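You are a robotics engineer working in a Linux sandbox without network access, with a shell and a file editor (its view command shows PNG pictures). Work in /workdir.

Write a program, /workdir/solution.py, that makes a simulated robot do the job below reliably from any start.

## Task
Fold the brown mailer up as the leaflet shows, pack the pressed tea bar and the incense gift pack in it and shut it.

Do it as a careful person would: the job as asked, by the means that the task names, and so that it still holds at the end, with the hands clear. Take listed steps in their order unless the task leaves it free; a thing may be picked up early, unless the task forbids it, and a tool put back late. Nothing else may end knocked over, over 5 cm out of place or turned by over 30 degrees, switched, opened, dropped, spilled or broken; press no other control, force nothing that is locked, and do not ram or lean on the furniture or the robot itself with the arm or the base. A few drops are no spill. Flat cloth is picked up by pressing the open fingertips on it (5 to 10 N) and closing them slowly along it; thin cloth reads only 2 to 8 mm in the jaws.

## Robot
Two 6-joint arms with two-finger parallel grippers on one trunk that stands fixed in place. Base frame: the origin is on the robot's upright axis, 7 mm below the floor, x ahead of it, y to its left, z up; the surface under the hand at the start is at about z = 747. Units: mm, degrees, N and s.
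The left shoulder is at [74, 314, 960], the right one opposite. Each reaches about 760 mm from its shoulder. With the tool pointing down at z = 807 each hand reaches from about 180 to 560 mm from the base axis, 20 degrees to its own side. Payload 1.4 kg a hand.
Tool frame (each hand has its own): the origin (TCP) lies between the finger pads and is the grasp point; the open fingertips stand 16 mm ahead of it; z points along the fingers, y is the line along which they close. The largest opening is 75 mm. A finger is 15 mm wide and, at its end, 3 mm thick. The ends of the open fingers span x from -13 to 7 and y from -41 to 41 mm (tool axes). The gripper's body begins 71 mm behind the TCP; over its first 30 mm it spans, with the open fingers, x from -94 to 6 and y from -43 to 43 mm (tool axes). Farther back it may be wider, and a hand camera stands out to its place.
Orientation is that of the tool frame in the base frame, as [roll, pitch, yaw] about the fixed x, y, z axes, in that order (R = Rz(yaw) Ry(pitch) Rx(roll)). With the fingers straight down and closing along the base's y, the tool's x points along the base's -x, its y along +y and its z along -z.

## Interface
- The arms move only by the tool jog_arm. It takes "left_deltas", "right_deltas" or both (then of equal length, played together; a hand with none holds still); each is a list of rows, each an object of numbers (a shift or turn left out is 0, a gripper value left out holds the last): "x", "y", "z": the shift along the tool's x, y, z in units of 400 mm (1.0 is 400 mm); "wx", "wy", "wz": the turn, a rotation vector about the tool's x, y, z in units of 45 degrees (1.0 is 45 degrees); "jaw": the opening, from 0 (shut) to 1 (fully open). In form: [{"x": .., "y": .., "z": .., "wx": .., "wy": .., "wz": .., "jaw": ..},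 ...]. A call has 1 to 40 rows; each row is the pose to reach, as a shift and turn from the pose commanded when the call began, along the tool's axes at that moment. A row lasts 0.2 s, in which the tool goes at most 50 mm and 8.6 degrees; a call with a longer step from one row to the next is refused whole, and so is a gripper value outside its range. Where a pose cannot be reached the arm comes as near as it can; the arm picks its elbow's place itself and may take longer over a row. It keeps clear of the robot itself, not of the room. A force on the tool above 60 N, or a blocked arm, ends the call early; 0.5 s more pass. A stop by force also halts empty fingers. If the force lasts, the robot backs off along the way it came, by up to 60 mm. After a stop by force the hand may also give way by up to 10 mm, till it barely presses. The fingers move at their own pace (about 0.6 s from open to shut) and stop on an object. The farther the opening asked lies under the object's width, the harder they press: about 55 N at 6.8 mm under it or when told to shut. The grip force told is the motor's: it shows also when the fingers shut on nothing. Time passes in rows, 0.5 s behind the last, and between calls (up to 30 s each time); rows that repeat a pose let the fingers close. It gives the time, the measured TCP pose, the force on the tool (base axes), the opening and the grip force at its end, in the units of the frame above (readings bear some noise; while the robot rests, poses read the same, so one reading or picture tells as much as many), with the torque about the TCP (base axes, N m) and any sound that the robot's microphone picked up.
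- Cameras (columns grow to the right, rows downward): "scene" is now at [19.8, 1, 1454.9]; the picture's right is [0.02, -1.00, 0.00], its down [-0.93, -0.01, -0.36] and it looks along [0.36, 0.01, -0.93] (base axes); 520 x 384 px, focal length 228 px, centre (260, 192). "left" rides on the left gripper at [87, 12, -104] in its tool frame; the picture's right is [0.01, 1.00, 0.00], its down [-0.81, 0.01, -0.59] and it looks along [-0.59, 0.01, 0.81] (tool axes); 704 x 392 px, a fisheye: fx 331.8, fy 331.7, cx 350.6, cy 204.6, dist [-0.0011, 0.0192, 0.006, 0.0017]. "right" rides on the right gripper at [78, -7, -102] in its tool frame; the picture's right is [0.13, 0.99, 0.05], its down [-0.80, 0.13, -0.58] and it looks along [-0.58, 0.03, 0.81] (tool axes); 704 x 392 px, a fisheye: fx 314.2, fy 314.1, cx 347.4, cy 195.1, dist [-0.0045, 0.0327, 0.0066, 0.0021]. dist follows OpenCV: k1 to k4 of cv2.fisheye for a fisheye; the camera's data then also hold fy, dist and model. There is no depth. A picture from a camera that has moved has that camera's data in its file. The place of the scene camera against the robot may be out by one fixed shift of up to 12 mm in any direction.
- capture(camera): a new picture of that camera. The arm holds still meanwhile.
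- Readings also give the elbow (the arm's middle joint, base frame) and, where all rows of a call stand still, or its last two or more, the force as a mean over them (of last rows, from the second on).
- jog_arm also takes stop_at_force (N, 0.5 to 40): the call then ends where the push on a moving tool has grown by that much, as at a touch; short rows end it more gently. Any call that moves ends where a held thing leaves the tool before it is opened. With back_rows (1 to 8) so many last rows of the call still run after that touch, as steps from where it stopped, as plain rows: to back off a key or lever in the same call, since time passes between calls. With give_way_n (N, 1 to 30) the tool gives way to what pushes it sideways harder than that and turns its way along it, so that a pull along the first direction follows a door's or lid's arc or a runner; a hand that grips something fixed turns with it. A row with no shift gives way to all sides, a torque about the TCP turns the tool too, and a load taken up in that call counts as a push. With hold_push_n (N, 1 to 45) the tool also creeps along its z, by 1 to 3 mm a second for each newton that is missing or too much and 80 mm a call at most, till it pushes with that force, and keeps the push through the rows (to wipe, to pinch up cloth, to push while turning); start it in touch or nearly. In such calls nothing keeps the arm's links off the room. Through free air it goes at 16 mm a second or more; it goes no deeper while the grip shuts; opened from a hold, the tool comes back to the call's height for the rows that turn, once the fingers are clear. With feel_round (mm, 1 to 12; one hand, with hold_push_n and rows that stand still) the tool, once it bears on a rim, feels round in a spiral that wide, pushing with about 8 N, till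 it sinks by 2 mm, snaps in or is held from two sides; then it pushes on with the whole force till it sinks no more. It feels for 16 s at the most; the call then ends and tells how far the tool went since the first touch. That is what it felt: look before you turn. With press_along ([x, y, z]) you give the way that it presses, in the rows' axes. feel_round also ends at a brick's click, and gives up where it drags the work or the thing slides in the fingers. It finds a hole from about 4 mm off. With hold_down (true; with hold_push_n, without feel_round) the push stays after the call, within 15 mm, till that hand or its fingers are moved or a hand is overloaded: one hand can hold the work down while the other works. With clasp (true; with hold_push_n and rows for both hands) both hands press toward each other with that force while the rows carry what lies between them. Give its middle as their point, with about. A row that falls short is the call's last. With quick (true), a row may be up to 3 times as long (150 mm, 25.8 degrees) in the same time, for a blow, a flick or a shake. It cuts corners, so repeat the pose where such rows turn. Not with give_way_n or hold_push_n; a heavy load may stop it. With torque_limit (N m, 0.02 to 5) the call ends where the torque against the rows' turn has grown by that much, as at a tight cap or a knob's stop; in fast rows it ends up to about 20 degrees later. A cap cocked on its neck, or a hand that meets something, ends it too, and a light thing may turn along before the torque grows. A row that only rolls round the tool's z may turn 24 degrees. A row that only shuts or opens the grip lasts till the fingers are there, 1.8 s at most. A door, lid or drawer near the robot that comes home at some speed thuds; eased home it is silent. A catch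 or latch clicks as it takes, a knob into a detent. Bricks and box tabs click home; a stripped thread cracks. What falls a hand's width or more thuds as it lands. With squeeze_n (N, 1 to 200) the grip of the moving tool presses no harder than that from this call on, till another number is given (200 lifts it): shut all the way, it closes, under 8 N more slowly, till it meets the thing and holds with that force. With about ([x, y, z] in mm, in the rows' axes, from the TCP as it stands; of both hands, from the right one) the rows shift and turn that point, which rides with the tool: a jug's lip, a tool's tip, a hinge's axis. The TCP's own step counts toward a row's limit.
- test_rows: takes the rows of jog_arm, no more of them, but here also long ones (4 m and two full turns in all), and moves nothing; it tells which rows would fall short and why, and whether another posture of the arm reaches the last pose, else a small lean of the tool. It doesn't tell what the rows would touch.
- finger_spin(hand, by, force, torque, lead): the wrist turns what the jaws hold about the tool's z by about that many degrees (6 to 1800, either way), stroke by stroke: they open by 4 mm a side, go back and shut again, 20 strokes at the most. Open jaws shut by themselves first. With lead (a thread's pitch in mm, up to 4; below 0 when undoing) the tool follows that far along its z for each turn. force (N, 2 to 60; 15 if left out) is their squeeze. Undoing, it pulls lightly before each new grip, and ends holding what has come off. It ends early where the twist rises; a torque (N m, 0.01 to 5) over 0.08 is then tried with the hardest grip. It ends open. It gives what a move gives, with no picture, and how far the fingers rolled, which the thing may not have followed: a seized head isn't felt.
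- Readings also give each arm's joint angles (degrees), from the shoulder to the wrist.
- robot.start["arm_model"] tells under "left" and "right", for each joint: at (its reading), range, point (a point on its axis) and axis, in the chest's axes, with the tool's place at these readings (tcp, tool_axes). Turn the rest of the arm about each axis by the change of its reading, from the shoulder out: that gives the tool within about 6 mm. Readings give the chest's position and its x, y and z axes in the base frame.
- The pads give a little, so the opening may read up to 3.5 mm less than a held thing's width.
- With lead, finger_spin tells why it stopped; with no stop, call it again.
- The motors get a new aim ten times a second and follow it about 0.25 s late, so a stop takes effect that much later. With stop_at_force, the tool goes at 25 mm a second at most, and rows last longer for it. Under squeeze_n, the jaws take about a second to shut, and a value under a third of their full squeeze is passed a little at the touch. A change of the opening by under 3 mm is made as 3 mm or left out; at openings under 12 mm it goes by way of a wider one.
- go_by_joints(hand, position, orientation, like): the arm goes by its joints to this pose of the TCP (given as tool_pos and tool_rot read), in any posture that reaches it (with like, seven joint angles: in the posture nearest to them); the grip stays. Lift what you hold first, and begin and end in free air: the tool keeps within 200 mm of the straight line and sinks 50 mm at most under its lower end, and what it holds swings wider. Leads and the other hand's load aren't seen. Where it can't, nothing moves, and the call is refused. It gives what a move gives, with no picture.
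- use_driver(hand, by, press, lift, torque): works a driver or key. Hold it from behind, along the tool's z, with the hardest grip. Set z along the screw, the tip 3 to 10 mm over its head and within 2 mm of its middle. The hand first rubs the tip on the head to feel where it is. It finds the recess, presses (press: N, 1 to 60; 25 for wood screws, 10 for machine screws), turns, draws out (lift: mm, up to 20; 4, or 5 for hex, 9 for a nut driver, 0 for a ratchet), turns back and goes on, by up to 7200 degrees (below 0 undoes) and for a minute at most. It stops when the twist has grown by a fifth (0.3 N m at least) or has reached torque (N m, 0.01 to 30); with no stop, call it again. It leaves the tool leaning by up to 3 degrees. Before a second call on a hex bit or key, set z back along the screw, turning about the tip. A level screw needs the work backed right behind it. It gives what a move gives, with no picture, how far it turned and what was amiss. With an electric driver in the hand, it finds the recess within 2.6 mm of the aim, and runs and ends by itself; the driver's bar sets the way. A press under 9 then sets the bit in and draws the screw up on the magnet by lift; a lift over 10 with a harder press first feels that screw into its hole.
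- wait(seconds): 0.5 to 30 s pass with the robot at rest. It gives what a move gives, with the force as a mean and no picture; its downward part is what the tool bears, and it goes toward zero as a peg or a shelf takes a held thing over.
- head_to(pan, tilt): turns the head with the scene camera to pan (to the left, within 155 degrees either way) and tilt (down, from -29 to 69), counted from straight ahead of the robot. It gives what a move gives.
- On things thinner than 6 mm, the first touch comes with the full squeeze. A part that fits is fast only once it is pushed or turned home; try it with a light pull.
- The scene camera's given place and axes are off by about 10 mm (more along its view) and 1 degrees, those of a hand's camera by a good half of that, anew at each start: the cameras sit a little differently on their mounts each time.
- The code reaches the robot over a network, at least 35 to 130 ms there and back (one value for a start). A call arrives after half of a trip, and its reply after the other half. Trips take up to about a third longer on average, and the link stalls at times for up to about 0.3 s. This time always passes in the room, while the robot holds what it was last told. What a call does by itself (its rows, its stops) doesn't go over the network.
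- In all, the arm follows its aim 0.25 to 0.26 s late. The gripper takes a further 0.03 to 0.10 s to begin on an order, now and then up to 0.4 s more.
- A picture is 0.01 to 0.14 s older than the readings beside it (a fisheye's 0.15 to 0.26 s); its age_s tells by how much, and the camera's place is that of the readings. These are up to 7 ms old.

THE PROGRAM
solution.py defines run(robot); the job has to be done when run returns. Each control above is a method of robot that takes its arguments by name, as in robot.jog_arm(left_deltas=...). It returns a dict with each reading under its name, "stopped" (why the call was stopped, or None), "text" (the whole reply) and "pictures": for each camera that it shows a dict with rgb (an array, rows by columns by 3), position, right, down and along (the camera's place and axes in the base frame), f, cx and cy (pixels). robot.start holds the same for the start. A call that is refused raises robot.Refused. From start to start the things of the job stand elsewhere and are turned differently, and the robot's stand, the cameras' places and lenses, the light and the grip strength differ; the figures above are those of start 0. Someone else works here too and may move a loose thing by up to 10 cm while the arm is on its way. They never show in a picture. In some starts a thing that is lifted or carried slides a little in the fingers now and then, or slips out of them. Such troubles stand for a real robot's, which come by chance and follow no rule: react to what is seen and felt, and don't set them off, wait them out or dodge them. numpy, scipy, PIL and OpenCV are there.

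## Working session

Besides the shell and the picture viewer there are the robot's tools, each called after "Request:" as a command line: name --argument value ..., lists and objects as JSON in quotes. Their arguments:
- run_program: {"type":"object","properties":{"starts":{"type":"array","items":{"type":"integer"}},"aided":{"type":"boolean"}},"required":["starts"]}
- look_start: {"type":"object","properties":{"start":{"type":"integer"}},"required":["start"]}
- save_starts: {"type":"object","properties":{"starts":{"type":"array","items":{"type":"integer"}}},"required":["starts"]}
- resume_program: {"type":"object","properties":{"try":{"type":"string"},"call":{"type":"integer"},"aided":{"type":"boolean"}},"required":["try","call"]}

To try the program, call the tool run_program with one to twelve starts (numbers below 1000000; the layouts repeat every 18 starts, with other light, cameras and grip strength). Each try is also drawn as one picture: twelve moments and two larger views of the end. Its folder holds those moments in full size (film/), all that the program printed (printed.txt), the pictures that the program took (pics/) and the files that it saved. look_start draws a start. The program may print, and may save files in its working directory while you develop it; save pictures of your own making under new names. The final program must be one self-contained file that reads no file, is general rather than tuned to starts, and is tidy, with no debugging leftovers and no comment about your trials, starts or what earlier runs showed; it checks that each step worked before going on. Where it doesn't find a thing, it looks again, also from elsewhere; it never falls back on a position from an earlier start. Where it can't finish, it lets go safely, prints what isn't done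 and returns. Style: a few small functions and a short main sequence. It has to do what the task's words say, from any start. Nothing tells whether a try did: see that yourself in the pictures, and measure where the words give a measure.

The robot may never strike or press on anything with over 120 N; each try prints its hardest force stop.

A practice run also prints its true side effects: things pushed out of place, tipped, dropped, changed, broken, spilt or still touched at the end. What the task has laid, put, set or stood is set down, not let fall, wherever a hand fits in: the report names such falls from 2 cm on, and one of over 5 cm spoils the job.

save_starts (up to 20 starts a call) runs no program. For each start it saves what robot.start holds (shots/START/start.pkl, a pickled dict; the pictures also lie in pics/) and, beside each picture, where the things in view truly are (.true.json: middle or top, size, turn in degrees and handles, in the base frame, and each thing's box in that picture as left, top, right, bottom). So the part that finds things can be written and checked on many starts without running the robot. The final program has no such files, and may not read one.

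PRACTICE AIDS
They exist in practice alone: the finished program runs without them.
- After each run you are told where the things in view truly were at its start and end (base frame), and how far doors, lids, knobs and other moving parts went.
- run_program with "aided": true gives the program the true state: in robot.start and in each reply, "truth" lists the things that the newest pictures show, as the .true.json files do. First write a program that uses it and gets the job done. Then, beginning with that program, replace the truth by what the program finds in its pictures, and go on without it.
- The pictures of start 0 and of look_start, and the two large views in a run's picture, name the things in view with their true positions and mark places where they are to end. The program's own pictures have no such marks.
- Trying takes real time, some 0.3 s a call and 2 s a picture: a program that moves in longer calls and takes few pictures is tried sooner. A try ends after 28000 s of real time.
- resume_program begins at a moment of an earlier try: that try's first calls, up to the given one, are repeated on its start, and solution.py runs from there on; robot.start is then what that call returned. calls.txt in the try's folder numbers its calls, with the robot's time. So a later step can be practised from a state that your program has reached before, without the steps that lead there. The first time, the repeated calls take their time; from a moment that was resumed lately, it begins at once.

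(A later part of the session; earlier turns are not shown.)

```bash
cd /workdir && for s in 1; do echo "=== $s"; ./oo 054_start$s; done; for s in 15 11; do echo "=== $s"; ./o 054_start$s 100 | cut -c1-220; done
```

```text
=== 1
Mon Jan 4 21:05:58 UTC 2027
#### /workdir/runs/054_start1
places [384. 0.] [438. 0.]
cal [3. 0.9 -4.7] [16] [1.1 0.5 0.7 1. 0.8 0.6]
> move_aside pressed tea bar @51  look 76 p26 (725, [0, 0, 2]) [409.8 -36.6] 15 err [3.8 1.4] 0.8 |
> raise_front @77 pry right [-30. -54. 1.5] [-1. 0. 0.] 32.6
88 r[-41.1 -86.2 15.2] F[0 -1 2] g71.0/0 | F=16 M(405, -36, 742, 15, 0) right hand out of reach, approached as far as the arm can: row 1 (row 1: the arm can't take that pose from this posture; short b
push right [-30. -54. 1.5] [-1. 0. 0.] 8
 look 115 p30 (765, [0, 0, 0]) [408.1 -37.8] 15 err [4.1 1.2] 0.8 | F=59
carry right [-25, -1] 3
 look 129 p34 (752, [0, 0, 0]) [384.7 -32.6] 1 err [3.7 0.4] 0.5 |
> overfold_front @129  look 151 p38 (742, [0, 0, 0]) [385.4 -33.1] 2 err [4.4 0.9] 0.5 | F=80
> raise_back @152 160 l[-33.9 244.1 11.8] F[1 0 2] g69.1/0 | Tk=15 M(382, -34, 742, 1, 0) left hand out of reach, approached as far as the arm can: row 1 (row 1: the arm can't take that pose from this posture; short by
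 look 177 p42 (514, [0, 1520, 0]) [384. -33.5] 1 err [3. 0.5] 0.4 Lid=6 Tk=-6 | F=75 B=62 Tk=14
> overfold_back @177  look 200 p45 (532, [0, 1885, 0]) [387. -37.6] 0 err [4. 2.4] 0.3 Lid=5 Lw=6 | F=84 B=78
carry right [70, -1] 12
 look 214 p49 (1004, [0, 0, 0]) [350.9 -14.2] -73 err [3.9 1.8] 0.9 Tk=5 Lw=5 | B=74
carry left [-25, -1] 4
 look 227 p53 (857, [0, 0, 0]) [390.1 0.3] -91 err [4.1 1.3] 0.0 Tk=5 | B=72
 look 256 p57 (850, [0, 0, 0]) [390.2 0.3] -91 err [4.2 1.3] 0.1 Tk=5 | F=78 B=68 Rfe=90 Rbe=83
 look 285 p61 (840, [0, 0, 0]) [390.1 0.3] -91 err [4.1 1.3] 0.0 Tk=6 | Lfe=88 Lbe=87
> get_under 1 @286 > press_ears -1 @295  glance 266 [-3.9 2.1 0. ] -91.4 86.1 73.5
> raise_side 1 @300 > roll_side 1 @307 MISHAP the side wall is not rolled in
 look 325 p68 (718, [0, 0, 0]) [376.3 30.8] -101 err [4.3 0.8] 0.1 Rt=-15 Ri=20 | F=65 Rfe=94 Rbe=94 Ro=69
carry left [-25, -1] 3
 look 338 p72 (784, [0, 0, 0]) [393.5 -2.9] -92 err [4.5 1.1] 0.4 Rt=-15 Ri=19 | F=80
> press_ears -1 @340  glance 309 [1.4 -0.9 0. ] -91.2 87.0 88.6
> raise_side 1 @345 > roll_side 1 @352 > sink_tabs 1 @359 365 | Ri=100.7 Rt=79.7 M(388, -15, 744, -93, 1) heard: click, click
> press_home 1 @367  look 376 p79 (1014, [0, 0, 0]) [392.8 -14.1] -93 err [3.8 0.9] 0.3 | F=88 B=91 Rfe=90 Rbe=90 Ro=90 Rt=88 Ri=91 Lfe=84 Lbe=79
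> get_under -1 @377 > press_home 1 @386  glance 436 [-6.8 -0.5 0. ] -91.6 87.1 89.1
> raise_side -1 @391 > roll_side -1 @397 > sink_tabs -1 @404 406 l[-98.2 -1. 25.5] F[-2 -1 11] g11.5/34 | Li=96.5 Lt=83.9 heard: click, click
> press_home -1 @412  look 421 p87 (911, [0, 0, 0]) [385.9 -12.6] -92 err [3.9 2.4] 0.3 | F=89 B=89 Lfe=90 Lbe=90 Lo=90 Lt=89 Li=91
> lay_in pressed tea bar @422  look 444 p93 (901, [0, 0, 0]) [386.3 -12.8] -92 err [4.3 2.2] 0.3 |
packed at [17.7 25.7 0. ]
> lay_in incense gift pack @448 459 l[21.2 -24.4 95.1] F[-4 -4 -1] g33.6/14 | I(359, -15, 839, -91, 6) left hand out of reach, approached as far as the arm can: row 15 (row 15: joint 4 at its end (1 is at the shoulder); short by 6.0
MISHAP a hand fell short
 look 468 p99 (871, [0, 0, 0]) [386.5 -12.9] -92 err [4.5 2.1] 0.3 |
packed at [4.9 -19.2 0. ]
> press_home -1 @472 > fold_wing 1 @476  look 494 p106 (923, [0, 0, 0]) [385.7 -14. ] -93 err [4.7 2. ] 0.4 | Rw=84
> press_home 1 @494 > fold_wing -1 @498  look 516 p112 (757, [0, 0, 0]) [385.6 -13.5] -92 err [4.6 2.5] 0.4 | Lw=82
> fold_tuck @517  look 537 p116 (867, [0, 0, 0]) [400.7 -14. ] -94 err [4.7 2. ] 0.5 Tk=5 Lt=-5 Li=5 | Lid=6 Tk=49 Lt=95 Li=85
> shut_lid @538  look 583 p122 (1036, [0, 6, 237]) [410.5 -15.5] -99 err [4.5 1.5] 0.2 Tk=-7 Rw=-6 Lt=-5 Li=5 Lw=-7 | B=91 Lid=81 Tk=98 Rw=89 Lw=88
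carry left [-25, -1] 3
 look 596 p126 (1055, [0, 2, 280]) [408.5 -12.5] -94 err [2.5 4.5] 5.2 Tk=-6 Rw=-6 Li=5 Lw=-8 |
> shut_lid @596  look 619 p132 (948, [0, 25, 187]) [408.4 -12.9] -94 err [2.4 4.1] 5.1 Rw=-7 Li=4 Lw=-8 | Lid=91 Tk=88
END 623 | true F=89 B=91 Lid=91 Tk=88 Rfe=90 Rbe=90 Ro=90 Rt=89 Ri=90 Rw=89 Lfe=90 Lbe=90 Lo=90 Lt=94 Li=86 Lw=89
#### /workdir/runs/054_start11
places [424. 4.] [438. 0.]
cal [4.4 -1.9 -2.9] [13] [0.5 0.6 1.6 1.1 0.7 0.4]
> move_aside pressed tea bar @47 MISHAP the pressed tea bar is not in the hand
> move_aside pressed tea bar @64 MISHAP the pressed tea bar is not in the hand
> move_aside pressed tea bar @81 MISHAP the pressed tea bar is not in the hand
> move_aside pressed tea bar @98 MISHAP the pressed tea bar is not in the hand
Traceback (most recent call last):
 File "solution.py", line 1895, in run
 trial(c)
 ~~~~~^^^
 File "solution.py", line 1937, in trial
 steps(c); c.park(); c.wait(20); snap(c,'s')
 ~~~~~^^^
 File "solution.py", line 1931, in steps
 say('==', name, 't', c.reply['clock']); step(c)
 ~~~~^^^
 File "solution.py", line 1685, in make_room
 raise Trouble(f'the {name} cannot be moved aside')
<run_path>.Trouble: the pressed tea bar cannot be moved aside

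END 109 | true
#### /workdir/runs/054_start15
places [372. -4.] [438. 0.]
cal [-9.5 -0.8 -2.5] [16] [0.5 0.7 0.6 0.8 0.6 0.6]
> move_aside pressed tea bar @51 MISHAP the pressed tea bar is not in the hand
> move_aside incense gift pack @73  look 99 p33 (802, [0, 0, 0]) [301.8 -31.5] -88 err [-9.2 -0.5] 0.2 |
shove right [224. -30. 0.] [-1. -0. -0.] 95 -28.3
 look 110 p37 (775, [0, 0, 0]) [311.1 62.8] -90 err [-8.9 -1.2] 0.0 |
shove right [190. -51. 0.] [0. 1. 0.] 95 6.3
 look 119 p41 (818, [0, 0, 0]) [347. 69.] -75 err [-9. -0.] -0.2 |
> raise_front @119 pry left [75. -54. 1.5] [-1. 0. 0.] 13.3
MISHAP the mailer has moved
 look 131 p45 (745, [0, 0, 0]) [347.5 68.8] -75 err [-8.5 -0.2] -0.1 |
> raise_front @131 pry left [75. -54. 1.5] [-1. 0. 0.] 13.7
MISHAP the mailer has moved
 look 143 p49 (749, [0, 0, 0]) [347.4 68.9] -75 err [-8.6 -0.1] -0.1 |
> raise_front @143 pry left [75. -54. 1.5] [-1. 0. 0.] 13.6
MISHAP the mailer has moved
 look 155 p53 (749, [0, 0, 0]) [347.5 68.9] -75 err [-8.5 -0.1] -0.1 |
> raise_front @155 pry left [75. -54. 1.5] [-1. 0. 0.] 13.8
MISHAP the mailer has moved
 look 167 p57 (751, [0, 0, 0]) [347.4 69. ] -75 err [-8.6 0. ] -0.1 |
Traceback (most recent call last):
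 File "solution.py", line 1895, in run
 trial(c)
 ~~~~~^^^
 File "solution.py", line 1937, in trial
 steps(c); c.park(); c.wait(20); snap(c,'s')
 ~~~~~^^^
 File "solution.py", line 1931, in steps
 say('==', name, 't', c.reply['clock']); step(c)
 ~~~~^^^
 File "solution.py", line 1712, in fold_front_and_back
 fold(cell, reach_and_raise, {'front': 62}, slack=16)
 ~~~~^^^^^^^^^^^^^^^^^^^^^^^^^^^^^^^^^^^^^^^^^^^^^^^^
 File "solution.py", line 1700, in fold
 raise Trouble('the card does not stay folded')
<run_path>.Trouble: the card does not stay folded

END 167 | true
=== 15
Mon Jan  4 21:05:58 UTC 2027
#### /workdir/runs/054_start15
== find the blank t 1.1
places [372.  -4.] [438.   0.]
cal [-9.5 -0.8 -2.5] [16] [0.5 0.7 0.6 0.8 0.6 0.6]
MARK cal 45
== make room for it t 80.7
good pressed tea bar Good(middle=array([240.8, 349.3, 746.5]), way=array([1., 0., 0.]), length=40.31597900390625, width=35.39599609375) False [138.6]
> move_aside pressed tea bar @51
pick pressed tea bar left Good(middle=array([240.8, 349.3, 746.5]), way=array([-1., -0., -0.]), length=40.31597900390625, width=35.39599609375) -30 21.5
   closer Good(middle=array([216.5, 352.5, 746.5]), way=array([1., 0., 0.]), length=85.59955596923828, width=38.58901596069336)
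   closer Good(middle=array([216.5, 354.5, 746.5]), way=array([-1.,  0.,  0.]), length=85.0, width=33.0)
   gap 0.3
MISHAP the pressed tea bar is not in the hand
good pressed tea bar Good(middle=array([236. , 423.6, 746.5]), way=array([-0.1,  1. ,  0. ]), length=34.558128356933594, width=33.28042221069336) True [209.5]
good incense gift pack Good(middle=array([ 568.4, -172.1,  746.5]), way=array([0.8, 0.5, 0. ]), length=103.71983337402344, width=23.296335220336914) False [20.5]
> move_aside incense gift pack @73
pick incense gift pack right Good(middle=array([ 567.7, -172.3,  746.5]), way=array([-0.8, -0.5, -0. ]), length=104.08958435058594, width=22.6055908203125) 15 18.1
   closer Good(middle=array([ 575.1, -171.7,  746.5]), way=array([0.8, 0.5, 0. ]), length=105.0345458984375, width=29.3527889251709)
   closer Good(middle=array([ 581.4, -168.4,  746.5]), way=array([0.8, 0.5, 0. ]), length=89.24532318115234, width=29.13591766357422)
   closer Good(middle=array([ 587.3, -167.7,  746.5]), way=array([0.8, 0.5, 0. ]), length=95.45780944824219, width=29.875600814819336)
   gap 35.7
aside [ 388.  -412.   754.5] [-1.   0.  -0.3]
   gap 35.7
   gap 35.7
good incense gift pack Good(middle=array([ 371.4, -414.8,  746.5]), way=array([-1.,  0.,  0.]), length=105.00421142578125, width=15.482197761535645) True [162.6]
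  look 99 pics 33 (802, [0, 0, 0]) [301.8 -31.5] -88 err [-9.2 -0.5] 0.2  | true 
MARK room 100
== fold up the front and back walls t 145.2
shove right [224. -30.   0.] [-1. -0. -0.] 95 -28.3
  look 110 pics 37 (775, [0, 0, 0]) [311.1  62.8] -90 err [-8.9 -1.2] 0.0  | true 
shove right [190. -51.   0.] [0. 1. 0.] 95 6.3
  look 119 pics 41 (818, [0, 0, 0]) [347.  69.] -75 err [-9. -0.] -0.2  | true 
> raise_front @119
pry left [ 75.  -54.    1.5] [-1.  0.  0.] 13.3
MISHAP the mailer has moved
  look 131 pics 45 (745, [0, 0, 0]) [347.5  68.8] -75 err [-8.5 -0.2] -0.1  | true 
> raise_front @131
pry left [ 75.  -54.    1.5] [-1.  0.  0.] 13.7
MISHAP the mailer has moved
  look 143 pics 49 (749, [0, 0, 0]) [347.4  68.9] -75 err [-8.6 -0.1] -0.1  | true 
> raise_front @143
pry left [ 75.  -54.    1.5] [-1.  0.  0.] 13.6
MISHAP the mailer has moved
  look 155 pics 53 (749, [0, 0, 0]) [347.5  68.9] -75 err [-8.5 -0.1] -0.1  | true 
> raise_front @155
pry left [ 75.  -54.    1.5] [-1.  0.  0.] 13.8
MISHAP the mailer has moved
  look 167 pics 57 (751, [0, 0, 0]) [347.4  69. ] -75 err [-8.6  0. ] -0.1  | true 
Traceback (most recent call last):
  File "solution.py", line 1895, in run
    trial(c)
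    ~~~~~^^^
  File "solution.py", line 1937, in trial
    steps(c); c.park(); c.wait(20); snap(c,'s')
    ~~~~~^^^
  File "solution.py", line 1931, in steps
    say('==', name, 't', c.reply['clock']); step(c)
                                            ~~~~^^^
  File "solution.py", line 1712, in fold_front_and_back
    fold(cell, reach_and_raise, {'front': 62}, slack=16)
    ~~~~^^^^^^^^^^^^^^^^^^^^^^^^^^^^^^^^^^^^^^^^^^^^^^^^
  File "solution.py", line 1700, in fold
    raise Trouble('the card does not stay folded')
<run_path>.Trouble: the card does not stay folded

END 167 | true 
=== 11
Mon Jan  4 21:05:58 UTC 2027
#### /workdir/runs/054_start11
== find the blank t 1.1
places [424.   4.] [438.   0.]
cal [ 4.4 -1.9 -2.9] [13] [0.5 0.6 1.6 1.1 0.7 0.4]
MARK cal 41
== make room for it t 74.3
good pressed tea bar Good(middle=array([ 619.7, -384.6,  738.1]), way=array([0., 1., 0.]), length=86.82218933105469, width=36.54241180419922) False [167.7]
> move_aside pressed tea bar @47
pick pressed tea bar right Good(middle=array([ 619.5, -384.1,  738.1]), way=array([-0., -1., -0.]), length=86.10790252685547, width=35.89600372314453) -15 -65.9
   closer Good(middle=array([ 622.9, -383.3,  738.1]), way=array([0., 1., 0.]), length=88.97504425048828, width=44.815216064453125)
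   gap 0.0
MISHAP the pressed tea bar is not in the hand
good pressed tea bar Good(middle=array([ 623.1, -384.2,  738.1]), way=array([0.1, 1. , 0. ]), length=87.30264282226562, width=39.01018142700195) False [170.]
> move_aside pressed tea bar @64
pick pressed tea bar right Good(middle=array([ 623.3, -384.3,  738.1]), way=array([-0.1, -1. , -0. ]), length=87.20079803466797, width=39.27628707885742) 0 -88.0
   closer Good(middle=array([ 625.8, -383.2,  738.1]), way=array([0.1, 1. , 0. ]), length=87.63654327392578, width=44.38079833984375)
   gap 0.0
MISHAP the pressed tea bar is not in the hand
good pressed tea bar Good(middle=array([ 623.4, -384.4,  738.1]), way=array([0.1, 1. , 0. ]), length=87.52992248535156, width=38.42866897583008) False [170.3]
> move_aside pressed tea bar @81
pick pressed tea bar right Good(middle=array([ 623.5, -384.6,  738.1]), way=array([-0.1, -1. , -0. ]), length=87.19039916992188, width=38.98360061645508) 0 -89.2
   closer Good(middle=array([ 623.6, -383.5,  738.1]), way=array([0.1, 1. , 0. ]), length=87.74083709716797, width=39.84858322143555)
   gap 0.0
MISHAP the pressed tea bar is not in the hand
good pressed tea bar Good(middle=array([ 624.2, -384.9,  738.1]), way=array([0., 1., 0.]), length=87.77565002441406, width=36.14348220825195) False [171.5]
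> move_aside pressed tea bar @98
pick pressed tea bar right Good(middle=array([ 624.5, -384.9,  738.1]), way=array([-0., -1., -0.]), length=87.78207397460938, width=36.79578399658203) -15 -86.6
   closer Good(middle=array([ 626.4, -385.3,  738.1]), way=array([0.1, 1. , 0. ]), length=88.25443267822266, width=44.169498443603516)
   gap 0.3
MISHAP the pressed tea bar is not in the hand
Traceback (most recent call last):
  File "solution.py", line 1895, in run
    trial(c)
    ~~~~~^^^
  File "solution.py", line 1937, in trial
    steps(c); c.park(); c.wait(20); snap(c,'s')
    ~~~~~^^^
  File "solution.py", line 1931, in steps
    say('==', name, 't', c.reply['clock']); step(c)
                                            ~~~~^^^
  File "solution.py", line 1685, in make_room
    raise Trouble(f'the {name} cannot be moved aside')
<run_path>.Trouble: the pressed tea bar cannot be moved aside

END 109 | true 
```

```bash
cd /workdir && ./a 054_start0 398 432 | cut -c1-200; echo; ./a 054_start6 320 346| cut -c1-200; echo;  ./a 054_start1 295 321| cut -c1-200
```

```text
398 | 
MARK side1 398
> get_under -1 @398
399 l[-236.2 -11.5 49.7] F[0 0 2] g0.0/39 r[202.5 -48.7 91.3] F[-1 1 0] g49.6/0 | 
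400 l[-236.2 -11.9 49.2] F[0 0 1] g0.0/40 r[35.1 -54.1 90.5] F[4 -1 0] g49.6/0 | 
402 l[-233.2 -12.3 3.2] F[0 0 1] g0.0/39 r[36.8 -55.2 29.2] F[0 0 0] g2.0/55 | F=89 M(402, 0, 752, -92, 4)
403 r[39.6 -56.5 40. ] F[-2 1 0] g2.0/55 | B=90 M(401, -2, 765, -93, 6)
 pic 89 l
405 l[-205.8 -12.5 3.4] F[-1 1 0] g0.0/40 | 
406 r[36.9 -53.9 100.4] F[1 0 -2] g50.2/0 | Li=2.4 Lt=2.5 Lo=3 Lid=6 M(403, -14, 750, -92, 1)
407 r[173.4 -54.6 130.6] F[-3 3 0] g50.2/0 | M(403, -14, 749, -92, 0)
> press_home 1 @407
408 r[167.6 -20.2 100.1] F[-1 0 1] g40.1/0 | M(403, -15, 749, -92, 0)
409 r[78.1 -20.5 72.9] F[1 0 1] g40.1/0 | M(403, -16, 749, -92, 0)
410 r[81.8 -23.6 59.9] F[0 -2 24] g40.1/0 | Rt=90.4 Ro=90
 glance 386 [0.7 -14. 0. ] -92.1 87.7 89.2
> raise_side -1 @412
413 l[-108.8 -10.2 89.1] F[0 0 -1] g0.0/40 | Lbe=68 Lo=-0 Li=-0.8 Lt=40.1 B=88
414 l[-107.9 -15.4 71.8] F[-1 2 0] g35.0/0 | 
415 l[-95.3 -26. 62.3] F[-2 -2 0] g35.0/0 | 
416 l[-98.2 -31.7 41.5] F[-1 0 2] g38.1/0 | 
417 l[-99.7 -32.8 30.7] F[-1 -2 6] g35.4/2 | F=90
418 | 
> roll_side -1 @418
419 l[-79. -4. 53.] F[0 0 -1] g50.3/0 | Lfe=82
420 l[-79.4 -7.6 38.8] F[-1 -1 0] g47.4/0 | Lfe=85
421 l[-82.3 -7.9 25.5] F[-2 -2 1] g39.4/0 | Lfe=86
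422 l[-87. -8. 18.] F[-2 -2 0] g28.6/0 | Lfe=87
423 l[-89.1 -9.5 14. ] F[-1 -2 0] g24.7/0 | 
424 l[-89.3 -9.1 20. ] F[7 2 -2] g7.5/22 | Lfe=93 F=89
425 l[-93.6 -8.6 19.7] F[-1 0 0] g2.0/55 | Lfe=90
426 l[-94.3 -9.4 20.7] F[9 2 -1] g5.3/55 | Lfe=92 Ro=90 F=88 M(403, -13, 749, -92, 0)
427 l[-96.7 -8.4 19.6] F[-3 -3 1] g2.0/56 | Lfe=91 F=90
428 l[-94.1 -9.1 20.7] F[9 2 -1] g5.3/55 | Lfe=92 F=88 M(403, -12, 749, -92, 0)
429 l[-96.9 -8.6 19.7] F[-3 -1 0] g2.0/55 | Lfe=91 F=89
MISHAP the side wall is not rolled in
430 l[-91.9 -32.2 87.4] F[0 1 -1] g10.0/0 | Lfe=90
431 r[97.1 -20. 134. ] F[-1 -1 -2] g48.1/0 | 
432 l[-198.3 -39.1 85.3] F[0 2 1] g10.0/0 r[200.5 -15.2 124.6] F[-1 -1 0] g48.1/0 | 

320 l[-175.8 -63.1 131.7] F[1 1 0] g50.2/0 | 
> press_ears -1 @320
321 l[-167.6 6.7 103.6] F[0 0 1] g63.2/0 | M(372, 15, 750, -90, 5)
322 l[-78.7 3.8 71. ] F[0 0 1] g63.2/0 | F=83 M(372, 16, 749, -90, 5)
323 l[-81. 11.5 58.1] F[-2 -3 18] g38.1/0 | Lbe=87 Ro=5 B=70 M(372, 16, 745, -90, 2)
 glance 263 [-4. 5.7 0. ] -89.3 87.0 77.5
> raise_side 1 @325
326 r[111.3 -10.6 87.5] F[1 0 -1] g0.0/40 | Ri=4.2 Rt=5.2 Lbe=91 Ro=80 B=74 M(367, 19, 748, -93, 4)
327 r[111.3 -13.9 71.9] F[2 2 -1] g34.7/0 | Ro=90 Rfe=90 Rbe=90 B=72 M(367, 19, 745, -93, 1)
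328 r[104.3 -21.3 61.1] F[4 -2 2] g34.6/0 | Rt=8.5 Ro=93 Lbe=95 Rbe=98 Rfe=112 B=72 M(362, 23, 744, -96, 0)
329 r[102.2 -22.7 52.9] F[5 -3 8] g37.7/0 | Rt=6.3 Ro=96 Ri=1.3 Lbe=98 Rbe=108 Rfe=142 F=82 M(359, 25, 744, -99, 0)
330 r[93.7 -20. 52.1] F[7 -4 16] g35.5/3 | Rt=11.8 Ro=103 Rbe=149 Rfe=151 F=74
331 | Rt=5.9 Ro=107 Rbe=150 Rfe=142 B=68 F=64
332 l[-71.9 0.9 54.2] F[-2 -5 18] g25.4/0 | Ro=73 Rt=0.7 Lbe=98 Rfe=90 Rbe=90 B=93 F=67 M(360, 24, 744, -98, 0)
> roll_side 1 @332
333 r[112.9 -9.2 37.3] F[11 -3 2] g49.3/0 | Ro=90 Lo=8 Lid=0 M(366, 24, 757, -95, 8)
334 r[113.5 2.4 33.8] F[9 -2 4] g45.5/0 | Lbe=104 Rt=4.8 Lid=-6 M(366, 27, 757, -96, 7)
335 r[122.7 -6.3 23.2] F[12 -1 6] g40.6/0 | Lbe=108 Rt=12.6 Rfe=91 Lo=2 Ri=5.0 Lid=-3 M(365, 31, 748, -97, 2)
336 r[124.9 -5.6 21.1] F[12 -1 4] g28.6/0 | Lbe=108 Rt=6.8 Ri=3.0 Lo=1 Lid=-5 M(366, 31, 746, -97, 1)
337 r[121.1 -6.8 18.3] F[8 0 5] g23.8/0 | Rt=4.9 M(366, 32, 745, -97, 1)
338 r[97.4 -13.4 19.1] F[-1 1 0] g0.0/40 | Rt=4.2 Lbe=109 Rfe=90 Lid=-2 Rw=-37 M(366, 32, 744, -97, 0)
339 r[110.8 -11.8 19.1] F[7 -2 4] g0.0/40 | Rt=12.4 Ri=9.2 Lid=-3
340 r[95.6 -12.6 19.2] F[0 1 0] g0.0/40 | Rt=5.7 Ri=4.9 Lid=-2
341 r[110.9 -11.8 19. ] F[7 -2 4] g0.0/41 | Rt=12.1 Lfe=88 Ri=9.0 Lid=-3
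342 r[97.1 -12. 19.4] F[0 1 0] g0.0/40 | Rt=4.6 Lbe=110 Ri=3.9 Lid=-2
343 r[111. -11. 19.2] F[6 -2 2] g0.0/40 | Rt=11.9 Ri=8.9 Lid=-3 Rw=-50
MISHAP the side wall is not rolled in
344 l[-106.3 11.6 121. ] F[0 -1 0] g33.1/0 | Rt=3.5 Ri=3.2 Lbe=85 Lfe=87 Rw=-37 Lid=-1 Lo=0 B=78 M(368, 50, 744, -98, 0)
345 r[93.2 -30.7 86.2] F[2 0 0] g8.1/0 | Ri=2.1 Rt=2.2 Ro=77 B=77 M(364, 59, 744, -102, 0)
346 l[-201.8 13.6 114.4] F[1 -2 0] g33.1/0 r[199.5 -36.4 85.6] F[-1 1 -1] g8.1/0 | Ri=1.4 Rt=1.4 Ro=60 M(365, 59, 744, -101, 0)

295 l[-180.6 -52.6 131.5] F[0 1 -1] g50.4/0 | 
> press_ears -1 @295
296 l[-170.1 16.3 100.1] F[1 -1 2] g62.2/0 | M(381, 2, 744, -92, 1)
297 l[-80.7 7.1 68.9] F[-1 1 1] g62.2/0 | 
298 l[-80.2 20.3 61.8] F[-1 -1 17] g37.6/0 | Ro=6 B=68 M(380, 3, 744, -93, 2)
 glance 266 [-3.9 2.1 0. ] -91.4 86.1 73.5
> raise_side 1 @300
301 r[115.4 -15.9 87.4] F[2 -2 0] g0.0/41 | Ri=4.1 Rt=5.3 Lbe=92 Ro=74 Lo=2 M(373, 8, 746, -97, 2)
302 r[114.2 -17.8 71.8] F[1 1 0] g34.6/0 | Rt=4.4 Lbe=93 Ro=86 Rbe=88 Lo=1 B=67 M(372, 9, 743, -98, 1)
303 r[104.2 -26.2 65.2] F[3 -2 2] g34.4/0 | Rt=5.7 Lbe=94 Ro=91 Rfe=94 Rbe=91 B=66 M(370, 10, 742, -99, 0)
304 r[103. -29.8 53.3] F[5 -3 6] g37.6/0 | Rt=4.6 Ro=93 Lbe=96 Ri=1.5 Rfe=121 Rbe=96 M(368, 11, 742, -100, 0)
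305 r[101.2 -28.6 46.6] F[11 -6 19] g35.5/3 | Rt=-0.2 Ro=95 Rbe=101 Rfe=154 M(368, 12, 742, -100, 0)
306 | 
307 l[-74.2 24. 65.8] F[-1 -2 17] g25.4/0 | Lbe=96 Rbe=104 B=71
> roll_side 1 @307
308 r[94.9 -23.9 49.5] F[13 -8 12] g49.4/0 | Ro=106 Rbe=154 B=69 F=68
309 r[84.1 -15.6 49.6] F[10 -8 16] g46.2/0 | Ro=111 Lbe=115 Rbe=156 B=62 F=61 M(376, 21, 742, -98, 0)
310 r[74.6 -14.1 51.2] F[10 -12 24] g38.6/0 | Lbe=112 Ro=118 Rfe=160 Rbe=162 B=54 Lo=0 F=52
311 r[66.9 -12.5 50.2] F[5 -13 25] g29.4/0 | Lbe=108 Ro=123 Rbe=163 B=46 F=44 M(376, 22, 742, -98, 0)
312 r[61.6 -13.8 48. ] F[4 -12 25] g25.2/0 | Lbe=106 Ro=126 Rfe=154 Rbe=161 B=42 F=38
313 r[94.6 -10.9 27.5] F[-1 0 1] g0.0/44 | Ro=89 Rt=0.8 Rfe=94 Rbe=95 B=45 M(376, 22, 745, -98, 3)
314 r[98.4 -12.2 20.3] F[2 -1 2] g0.0/44 | Ro=97 Rt=2.2 Rfe=106 Rbe=100
315 r[96.3 -12.8 22.5] F[-1 1 0] g0.0/44 | Ro=88 Rfe=94 Rbe=95 B=49 Lo=1 M(376, 22, 748, -98, 6)
316 r[98.3 -13.1 19.7] F[2 -1 0] g0.0/44 | Ro=98 Lbe=107 Rfe=107 Rbe=101 B=47 M(375, 22, 746, -98, 5)
317 r[97.6 -13.3 21.9] F[-1 2 0] g0.0/44 | Ro=87 Rfe=94 Rbe=95 B=51 M(375, 22, 749, -98, 8)
318 r[99. -13.5 19.4] F[3 -1 1] g0.0/44 | Ro=97 Rfe=106 Rbe=101 B=49 M(375, 23, 748, -98, 6)
MISHAP the side wall is not rolled in
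319 l[-112. 18.6 119.7] F[1 0 0] g34.2/0 | Ro=95 Rbe=102 Rfe=100 Lbe=87 F=64 B=68 M(375, 25, 742, -99, 0)
320 r[98.2 -39.8 87.9] F[0 0 -1] g8.0/0 | Ro=81 Rfe=94 Rbe=94 M(372, 30, 742, -101, 0)
321 l[-203.6 16.7 111. ] F[0 -2 1] g34.2/0 r[204.4 -37.1 82.4] F[-2 1 0] g8.0/0 | Rt=1.4 Ro=69
```

```bash
cd /workdir && ./a 054_start6 548 612 | cut -c1-170; echo; ./a 054_start3 525 566| cut -c1-170; echo;  ./a 054_start1 538 580| cut -c1-170
```

```text
548 | 
MARK wings 548
> fold_tuck @548
549 l[-200.6 -6.6 139.8] F[1 0 0] g0.0/40 | 
550 l[-95.7 -4.8 141.8] F[-1 1 2] g0.0/40 | 
552 l[-95.3 -7.2 62.4] F[-1 -1 1] g0.0/40 | 
553 l[-97.3 -7.1 58.2] F[1 0 20] g0.0/40 | Lt=91.6 Li=88.8
554 r[197. -27.1 200.4] F[-1 3 -1] g69.9/0 | 
555 r[19.6 -34.6 195.9] F[3 0 0] g69.9/0 | 
556 r[20. 42. 180.6] F[0 -1 1] g69.9/0 | 
557 r[18.9 41.6 178.9] F[0 -1 1] g2.1/53 | Tk=24 Lid=2
558 r[20.5 42.6 176.7] F[-1 0 2] g2.1/52 | Tk=43 B=89
559 r[20.6 51.2 170.4] F[0 -2 1] g2.1/51 | Tk=70 Lid=-3 B=88
560 r[20.8 57.4 164.2] F[1 -2 2] g2.1/52 | Tk=93 Lid=-6 B=87 M(385, 2, 744, -90, 0)
561 | 
562 r[20.2 -9.4 207.9] F[-1 1 -1] g50.4/0 | Tk=55 Lid=-1 B=89
563 l[-158. -8.7 149.7] F[0 -1 0] g0.0/40 | 
564 l[-162.7 -5.9 144.5] F[0 0 -1] g0.0/40 r[199. -10.5 204.8] F[-2 1 0] g50.4/0 | 
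565 l[-282. 26.5 150.5] F[0 1 -1] g75.0/0 r[279.2 30.9 148.9] F[0 -2 -1] g75.0/0 | 
 look 568 pics 126 (798, [0, 0, 246]) [391.3 -0. ] -91 err [6.3 -2. ] -0.5 Rbe=-10 Lbe=-11 | true Tk=55
569 | 
MARK tuck 569
== shut the lid t 1259.7
> shut_lid @569
570 l[-201.3 -7.9 137.9] F[1 -2 0] g0.0/37 | 
571 l[-96. -7.1 140.7] F[0 0 0] g0.0/37 | 
573 l[-94.5 -7.2 62.2] F[0 -1 2] g0.0/36 | 
574 l[-96.6 -7.2 57.9] F[1 1 20] g0.0/36 | Lt=92.8 Li=87.7
575 r[201.2 17.8 226. ] F[0 1 0] g50.1/0 | 
576 r[-13.2 17.2 227.4] F[3 -3 -1] g50.1/0 | 
577 r[-14.2 67.9 218.6] F[2 -4 -2] g50.1/0 | 
578 r[-14.9 50.2 196.4] F[-2 2 1] g50.1/0 | Lt=93.5 Li=87.0 Lid=0
579 r[-14.6 29.6 171.9] F[0 -1 2] g50.1/0 | Tk=80 Lid=8 B=90
580 r[-14.9 30. 156.1] F[1 -3 4] g50.1/0 | Tk=103
581 r[-14.3 15. 144.2] F[-1 3 5] g39.3/0 | Tk=113 Lid=15 B=91
582 r[-14.3 12. 140.3] F[-1 1 5] g39.3/1 | Tk=114
583 r[-14.6 12. 132.1] F[0 1 2] g43.9/1 | Tk=121 Lid=14
584 r[-14.2 10.2 131.4] F[-1 2 5] g41.3/2 | Tk=123 Lid=15
585 r[-14.6 7.6 130.6] F[-2 4 4] g41.6/3 | Tk=122 Lid=17
586 r[-14.9 0.4 122.6] F[0 2 3] g45.6/1 | Lid=23
587 r[-14.6 -0.9 116.9] F[2 0 5] g45.5/1 | Tk=124 Lid=25
588 r[-14.9 -1.3 114.9] F[1 -1 4] g45.6/1 | Tk=125 Lid=26
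589 r[-15. -2.2 107.5] F[-1 2 4] g45.9/3 | Tk=127 Lid=28 Rw=84
590 r[-15.4 2.6 109.6] F[1 1 0] g45.8/2 | Lw=84 Lid=24 Rw=82 M(384, 2, 744, -90, 0) stopped in row 1 (right hand): the held thing left the tool; the commanded pose is now
591 l[-94. -8.7 62.1] F[2 -1 20] g0.0/36 r[-15.4 -0.8 107.1] F[2 2 5] g46.4/6 | Tk=125 Lw=83 Lid=25
592 r[-16. -1.4 106.1] F[0 1 6] g46.3/5 | 
593 r[-15.3 -1.6 102.8] F[0 4 4] g46.1/4 | Tk=126 Lt=94.2 Lid=29 Li=86.3 Rw=84
594 r[-15.7 -2.4 102.5] F[0 3 4] g46.0/4 | 
595 r[-16.3 -3. 102.4] F[-1 2 4] g46.0/3 | 
596 r[-14.6 -0.5 100.8] F[0 5 7] g46.5/7 | Tk=132 Lt=95.2 Lid=31 Li=85.3 Rw=85 Rt=94.9 Ri=85.5 M(380, 0, 744, -93, 0)
597 r[-14.5 -12.2 91.3] F[0 2 6] g46.5/7 | Tk=123 Lw=87 Lid=39 Rw=87
598 r[-14.6 -12.3 91.3] F[0 2 4] g46.5/6 | 
599 r[-16.2 -18.3 90. ] F[3 2 10] g52.1/13 | Tk=116 Lid=37 M(380, 1, 744, -93, 0)
600 r[-16.8 -15.3 92.6] F[-1 6 8] g52.1/12 | 
601 r[-16.8 -15.2 92.7] F[0 6 7] g51.9/11 | 
602 r[-18.4 -4.5 93.3] F[3 2 11] g55.6/8 | Lid=26 Tk=117 Lw=83 Rw=82
603 r[-18.3 -4.2 93.5] F[0 4 10] g55.6/8 | 
604 r[-18.3 -4.2 93.6] F[0 4 10] g55.6/9 | 
 pic 130 s
 pic 131 r
607 r[-17.6 2.8 78.8] F[2 2 15] g55.0/5 | Lid=29 Tk=133
608 | 
609 r[22.5 -35.6 166.8] F[-1 1 0] g57.1/0 | Tk=80 Lid=20 M(360, -5, 754, -103, 6)
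610 l[-158.4 -8.2 147.1] F[1 0 -2] g0.0/36 | M(361, -2, 744, -103, 0)
611 l[-163.2 -5.5 142.3] F[1 0 -1] g0.0/36 r[200. -38.5 166.7] F[0 3 0] g57.1/0 | 
612 | 

525 | 
MARK tuck 525
== shut the lid t 1167.0
> shut_lid @525
526 l[-200.9 -10.6 138.4] F[0 -3 0] g0.0/35 | 
527 l[-92.9 -5.8 142.2] F[0 -2 0] g0.0/35 | 
529 l[-94. -6.2 63.1] F[-1 -1 3] g0.0/35 | 
530 l[-97.5 -5.9 58.2] F[1 -1 20] g0.0/35 | Lt=94.9 Li=85.5
531 r[200.1 30.4 229.4] F[-1 3 1] g49.8/0 | 
532 r[-11.3 17.3 228. ] F[2 -3 -2] g49.8/0 | 
533 r[-14.6 67.9 218.7] F[2 -4 -2] g49.8/0 | 
534 r[-13.3 50.1 195.3] F[0 0 1] g49.8/0 | Lid=0
535 r[-13.8 28.4 170.7] F[-1 2 4] g49.8/0 | Tk=80 Lid=8 B=91
536 r[-13.7 29.5 155.4] F[2 -3 5] g49.8/0 | Tk=102
537 r[-13. 14.5 142.7] F[-2 1 5] g39.4/0 | Tk=114 Lid=16
538 r[-13.3 12.2 132.1] F[-1 2 3] g42.6/1 | Tk=121 Lid=14
539 r[-13.7 9.3 130. ] F[-1 1 3] g42.6/1 | Tk=122 Lid=16
540 r[-14. 7.6 129.2] F[-1 3 5] g42.8/2 | Lid=17
541 r[-13.9 0.4 124.2] F[-1 3 3] g46.0/1 | Tk=120 Lid=21
542 r[-13.9 -1.3 118.4] F[1 -2 3] g46.0/2 | Tk=123 Lid=24
543 r[-13.8 -1.9 116.9] F[1 -1 5] g46.0/2 | Lid=24
544 r[-14.5 -4.5 109.7] F[0 3 2] g46.4/4 | Tk=125 Lid=28 Rw=84
545 r[-14.4 -5.2 107.8] F[1 1 5] g46.4/3 | 
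546 r[-14.4 -5.2 107.6] F[1 1 5] g46.4/3 | 
547 r[-15.7 -2.6 103.9] F[0 2 4] g46.4/3 | 
548 r[-16.4 -2.1 100.7] F[1 1 6] g46.2/3 | 
549 r[-16.9 -2.7 101.1] F[1 0 5] g46.2/3 | 
550 r[-17.1 0.5 98.2] F[1 4 7] g46.8/5 | Tk=130 Lid=31 Rt=95.0 Ri=85.4 M(396, -7, 742, -96, 0)
551 r[-17.4 -0.6 98. ] F[0 3 7] g46.8/6 | Rw=85
552 r[-18.7 -10.3 91.1] F[-1 1 2] g46.4/4 | Tk=123 Lw=87 Lid=37 Rw=86
553 r[-20.3 -14.7 91.2] F[3 2 8] g51.0/11 | Tk=115 Lw=86 Lid=33 Rw=86
554 r[-20.8 -12.1 93.6] F[-2 6 7] g51.2/11 | 
555 r[-20.2 -12.2 93.6] F[-1 4 7] g51.2/12 | 
556 r[-22.4 -4.2 92.4] F[4 2 10] g56.4/8 | Lid=23 Tk=112 Lw=84 Rw=83 M(395, -7, 742, -96, 0)
557 r[-22.5 -3.9 92.9] F[-2 5 8] g56.4/7 | 
558 r[-22.3 -3.9 92.8] F[-2 5 7] g56.4/7 | 
 pic 117 s
 pic 118 r
561 r[-20.7 1.3 83.2] F[3 2 14] g56.2/6 | Lid=20 Tk=122
562 | 
563 r[-4.1 -12.5 125.8] F[0 0 -1] g55.8/4 | Tk=116 Lid=7 Rt=93.8 M(368, -3, 744, -105, 1) stopped in row 9 (right hand): the held thing left the tool; the commanded pose 
564 l[-88. -18. 61.6] F[5 -2 20] g0.0/35 r[3. -14.4 143.5] F[-6 3 -13] g57.6/14 | Tk=101 Lid=3 M(365, -5, 743, -104, 0)
565 l[-148.6 -6.6 138.9] F[0 -1 -2] g0.0/35 | Tk=105 Lid=-6 B=90 M(338, -48, 762, -101, 10) stopped in row 12 (right hand): the held thing left the tool; the comman
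566 l[-157.3 -8.5 153. ] F[0 -1 -1] g0.0/35 r[25.6 -36.1 166.4] F[-1 1 -1] g56.2/6 | M(340, -47, 763, -101, 10)

538 | 
MARK tuck 538
== shut the lid t 1167.8
> shut_lid @538
539 l[-201.3 -12.9 141.3] F[1 -2 1] g0.0/44 | 
540 l[-96.3 -5.7 139.3] F[-1 -2 1] g0.0/44 | 
542 l[-93.3 -8.1 61.2] F[0 1 1] g0.0/44 | Lid=8 B=91 Rw=84 M(408, -16, 742, -100, 0)
543 l[-95.3 -8.3 58.1] F[0 -3 21] g0.0/43 | 
544 r[199.4 17.1 227.7] F[1 2 0] g49.8/0 | 
545 r[-12.6 1.1 226.3] F[3 -2 0] g49.8/0 | 
546 r[-13.7 50.2 215.7] F[2 -2 -2] g49.8/0 | 
547 r[-14.1 35.6 193. ] F[-2 3 2] g49.8/0 | Lid=11
548 r[-14.2 21.9 167.7] F[0 0 3] g50.0/0 | Tk=72 Lid=16
549 r[-15. 21.1 151. ] F[3 -4 3] g50.0/1 | Tk=91 Lid=17
550 r[-15. 13.6 143.6] F[-1 1 6] g40.1/4 | Tk=99 Lid=21
551 r[-15.5 13. 142.8] F[0 0 5] g40.1/3 | Lid=22
552 r[-15.3 8.7 129.9] F[-1 0 3] g43.3/2 | Tk=108 Lid=26 B=91
553 r[-15.1 7.4 127.5] F[-2 2 3] g40.9/4 | Tk=112 Lid=28
554 r[-15.7 5.9 127.5] F[-3 4 2] g40.9/3 | Lid=28
555 r[-15.6 3.2 124.6] F[0 2 4] g44.3/2 | Lw=83
556 r[-15.9 1.6 122.4] F[2 -1 5] g44.3/3 | Lid=29 Rw=85
557 r[-16.1 0.7 121.1] F[1 -1 7] g44.3/2 | Lw=84 Lid=30
558 r[-17.5 3.2 114. ] F[-1 3 6] g44.3/2 | Tk=124 Rw=85
559 r[-17.9 2.2 111.8] F[0 1 9] g44.3/2 | Tk=125 Lw=84
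560 r[-18.6 -0.7 110.7] F[-1 0 6] g44.5/2 | Tk=124 Lw=86 Lid=33
561 r[-16.9 -7.3 101.4] F[-2 1 5] g44.5/3 | Tk=120 Lw=90 Lid=44 Rw=88
562 r[-16.5 -7.4 100.6] F[-2 -1 5] g44.5/2 | 
563 r[-17.1 -8.3 100.4] F[-1 -1 5] g44.5/3 | 
564 r[-17.8 -14.7 87. ] F[-2 3 4] g44.5/4 | Tk=118 Lw=93 Lid=54
565 r[-17.5 -15.2 86.8] F[-3 4 0] g44.5/3 | 
566 r[-17.6 -15.6 86.7] F[-4 2 0] g44.5/4 | 
567 r[-13.1 -42.6 68.5] F[-2 2 3] g51.4/2 | Tk=101 Lw=98 Lid=76 Rw=89
568 r[-12.2 -38.8 71.3] F[-4 3 1] g51.2/2 | 
569 r[-11.4 -40.3 71.8] F[-2 2 1] g51.2/2 | 
570 r[-10.6 -43.9 72.4] F[2 -1 7] g54.4/1 | Tk=97 Lw=104 Lid=82
571 r[-10.2 -43.7 72.7] F[2 0 5] g54.4/0 | 
572 r[-10.3 -43.4 72.7] F[3 -1 6] g54.4/0 | 
 pic 120 s
 pic 121 r
575 r[-10.3 -45.3 73.5] F[2 -2 18] g56.9/0 |
576 | 
577 r[21.1 -35.5 167.6] F[0 -2 -1] g57.1/0 | Lw=105
578 l[-158. -7.4 149.7] F[1 0 -1] g0.0/44 | Lw=88 M(406, -17, 742, -99, 0)
579 l[-162.9 -4.1 144.4] F[2 0 -1] g0.0/43 r[202.6 -24.9 167. ] F[0 1 -1] g57.1/0 | 
580 l[-281.4 7.4 150. ] F[1 3 0] g75.0/0 r[278.3 51.8 149.5] F[0 -1 0] g75.0/0 | 
 look 583 pics 122 (1036, [0, 6, 237]) [410.5 -15.5] -99 err [4.5 1.5] 0.2 Tk=-7 Rfe=7 Rbe=5 Rw=-6 Lfe=-7 Lbe=-9 Lt=-5 Li=5 Lw=-7 | true B=91 Lid=81 Tk=98 Rw=89 Lw=88
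carry left [-25, -1] 3
```

```bash
cd /workdir && for s in 17 10 0; do ./oo 051_start$s | grep -A3 "fold_wing" | grep -o "| .*" | tr '\n' ' '; echo; done; ./a 051_start17 540 558 | cut -c1-170; echo;  ./a 051_start0 555 575 | cut -c1-170; sed -n '/^def shut_lid/,$p' tmp/src_ctx5/6_moves.py; ./a 054_start6 506 521 | cut -c1-150
```

```text
| Rw=86 | Lw=87 | Tk=55 Lt=93 Li=87 | B=91 Lid=90 Tk=90 Rw=89 Lt=95 | true F=89 B=91 Lid=90 Tk=90 Rfe=90 Rbe=90 Ro=90 Rt=91 Ri=88 Rw=89 Lfe=90 Lbe=90 Lo=90 Lt=95 Li=85 Lw=88 
| Rw=86 | Lw=88 | Tk=55 Lt=93 Li=86 | Tk=146 Lt=93 Lid=21 M(390, 4, 750, -91, 0) T(415, -12, 760, -90, 0) I(369, 17, 760, -91, 0) stopped in row 3 (right hand): the held thing left the tool; the | B=91 Lid=91 Tk=89 Rw=89 Lt=95 
| Rw=89 | Lw=88 | Tk=54 | B=91 Lid=76 Tk=100 Lt=94 Li=86 
540 r[-15. 20.1 229.4] F[3 -3 -2] g49.4/0 | 
541 r[-14.5 51.6 194.6] F[1 -1 -1] g49.4/0 | Lid=1
542 r[-15.5 29.3 171.5] F[1 -1 3] g49.4/0 | Tk=80 Lid=9 B=91
543 r[-16. 30.2 156.5] F[3 -4 3] g49.7/0 | Tk=101
544 r[-12.9 33.1 124.1] F[0 -1 2] g42.0/2 | Tk=132 Lid=-0
545 r[-12.8 35.1 121.7] F[-2 3 0] g30.2/3 | Tk=148 Lid=2
546 r[-13.6 25.6 119.1] F[-1 5 3] g30.2/4 | Lid=8
547 r[-14.5 22.9 116.1] F[-1 5 4] g30.2/3 | Lid=13
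548 r[-14.6 14.8 109.9] F[-1 4 4] g30.2/3 | Lid=22
549 r[-14.7 5.8 100.8] F[-1 2 3] g30.2/3 | Lid=34
550 r[-14.4 0.2 89.5] F[0 1 4] g30.2/3 | Lw=88 Lid=44 Rw=88
 pic 126 s
 pic 127 r
553 r[-17. -20.1 84.3] F[1 2 1] g37.0/4 | Tk=136 Lid=57 M(405, 1, 735, -90, 0)
554 r[-16.2 -36.8 82.4] F[1 1 3] g49.9/2 | Tk=104 Lid=69
555 r[-15.3 -46. 67.5] F[1 0 2] g49.9/0 | Lid=87 Tk=93 Rw=89
556 r[-13.1 -50.9 61. ] F[-2 2 10] g49.9/1 | Lid=91 Tk=90
557 | 
558 r[20.6 -48.6 169. ] F[-1 2 0] g49.9/0 | Lid=90 Tk=90

555 r[-13.5 17. 228.2] F[2 -4 -2] g50.0/0 | 
556 r[-13.9 50.4 195.9] F[0 2 -1] g50.0/0 | Lt=93 Li=88 Lid=1
557 r[-13.9 28.9 172.4] F[0 2 2] g50.0/0 | Tk=81 Lid=7 B=91
558 r[-14.2 29.5 154.2] F[2 -4 2] g50.2/0 | Tk=105 Lid=8
559 r[-13.9 37.6 136.3] F[0 1 7] g41.7/0 | Tk=142
560 r[-12.8 31.2 128.1] F[-1 2 4] g30.9/0 | Tk=143 Lid=6
561 r[-13.8 24.2 126.7] F[0 4 6] g31.6/4 | Tk=141 Lid=8
562 r[-14.1 18.8 122.8] F[0 3 7] g31.5/2 | Tk=142 Lid=16
563 r[-14. 7.9 113.8] F[-1 0 6] g31.3/1 | Tk=143 Lid=27
564 r[-13.4 -1.8 99.5] F[1 0 5] g31.3/1 | Tk=144 Lid=41
565 r[-11.7 -7.3 83.6] F[1 -2 6] g31.3/2 | Lid=56
 pic 134 s
 pic 135 r
568 r[-16.9 -23. 84. ] F[2 3 2] g36.7/5 | Tk=135 Lt=95 Lid=57 Li=86 M(402, -5, 749, -92, 0)
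569 r[-16.7 -31.7 84.6] F[1 1 2] g50.3/3 | Tk=106 Lid=63 M(401, -5, 749, -92, 0)
570 r[-16. -37.6 68.5] F[1 1 2] g50.2/1 | Lid=85 Tk=95
571 r[-15. -40.3 61.2] F[0 2 9] g50.2/2 | Lid=91 Tk=89
572 | 
573 r[20.5 -49.1 168.7] F[0 -2 -2] g49.8/0 | Lid=76 Tk=100
574 l[-156.3 -8.7 152.1] F[0 -1 -1] g0.0/38 | 
575 l[-163. -5.2 146.3] F[0 0 0] g0.0/39 r[201.1 -52.3 168.9] F[-1 0 0] g49.8/0 | 
def shut_lid(cell):
    """Bend the tuck flap under, take it and the lid between the fingers, swing them in, and press."""
    box, arm, along = cell.box, cell.right, -15
    hinge = box.on('lid', along, 113)

    def fork(point, finger, lean, gap, inward, onward):
        radial = unit(hinge - point)
        return box.hand(point + 2 * Z, rot(lean * X) @ rot(22 * Y) @ axes(-Z, X), gap,
                        inward * radial + onward * np.cross(radial, X), finger * Y)

    def on_tuck(tuck, lid, lean, gap, inward=0.0, onward=0.0, radius=32, off=0.0):
        point = box.folded({'tuck': tuck, 'lid': lid}).on('tuck', along, 217.6 + radius, -off)
        return fork(point, -1, lean, gap, inward, onward)

    def on_lid(lid, lean, gap, onward, back):
        return fork(box.folded({'lid': lid}).on('lid', along, 217.6 - back, 0), 1, lean, gap, 0, onward)
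    tuck, lid = box.angle['tuck'], box.angle['lid']
    hold_ledge(cell)
    if lid < 70:
        lid = max(lid - 22, 0)
        above = on_tuck(tuck, box.angle['lid'], 10 + lid, 50, radius=38, off=30)
        cell.approach({arm: above.but(box.axes @ vec(0, -50, 10))})
        cell.move({arm: [above, on_tuck(tuck, box.angle['lid'], 8 + lid, 50, radius=40)]}, speed=12)
        for stage in ((75, lid + 12, lid + 4, 50, 2.5, 0.5, 35), (95, lid + 15, lid, 50, 4.5, 0.6),
                      (130, lid + 15, lid, 42, 5.5, 0.7, 37), (132, lid + 16, lid, 31, 5, 0.7, 38)):
            cell.move({arm: on_tuck(*stage)}, speed=5)
        for angle in np.linspace(lid + 26, 70, 5):
            cell.move({arm: on_tuck(136, angle, max(angle - 30, lid), 31, 2.5, 3.2, 39)}, speed=5)
    else:
        cell.approach({arm: on_lid(lid, 25, 38, 0, 28).but(50 * Z)})
    snap(cell, 's', 'r')  #DEV
    for stage in ((76, 25, 38, 3, 28), (78, 5, 50, 3, 22), (90, -5, 50, 4, 16), (90, -5, 50, 14, 16)):
        cell.move({arm: on_lid(*stage)}, speed=5, turn=3)
    cell.wait(SETTLE)
    let_go(cell, arm)
    let_go(cell, cell.left)
506 l[-82. -22.4 59.6] F[-2 -3 25] g39.6/0 | Lo=90
> fold_wing 1 @506
507 r[196.9 127.1 103.4] F[-1 -5 0] g19.9/0 | 
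508 r[143.8 121.7 100.6] F[0 2 0] g19.9/0 | 
509 r[111.7 102.2 101.3] F[1 3 0] g19.9/0 | 
510 r[122.3 44.6 99.1] F[0 3 0] g22.8/0 | Rw=31 Lid=4 B=90 M(384, 1, 744, -92, 0)
511 r[115. 38.2 98.3] F[3 2 -1] g35.5/0 | Rw=54
512 r[100.7 35.1 103.6] F[2 2 0] g41.5/0 | Rw=79 Lid=3
513 r[81.9 36. 118.3] F[2 0 -1] g41.5/0 | Rw=107 Lid=-1
514 r[70.3 37.4 121.9] F[1 -1 -1] g34.6/0 | Rw=126 Lid=-2 M(384, 1, 744, -91, 0)
515 r[62.7 40.3 123.1] F[2 -3 1] g29.2/0 | Rw=140 Lid=-1
516 | Rw=139
 pic 114 s
 pic 115 r
519 r[164.6 40.8 120.1] F[-1 -2 0] g28.3/0 | Rw=82 Lid=0
520 l[-147.8 -18.8 151. ] F[0 -1 -1] g40.0/0 | Lo=90
521 l[-200.2 -19.9 143.9] F[1 -2 -1] g40.0/0 r[164.3 40.9 120.6] F[-1 -2 1] g28.3/0 | 
```

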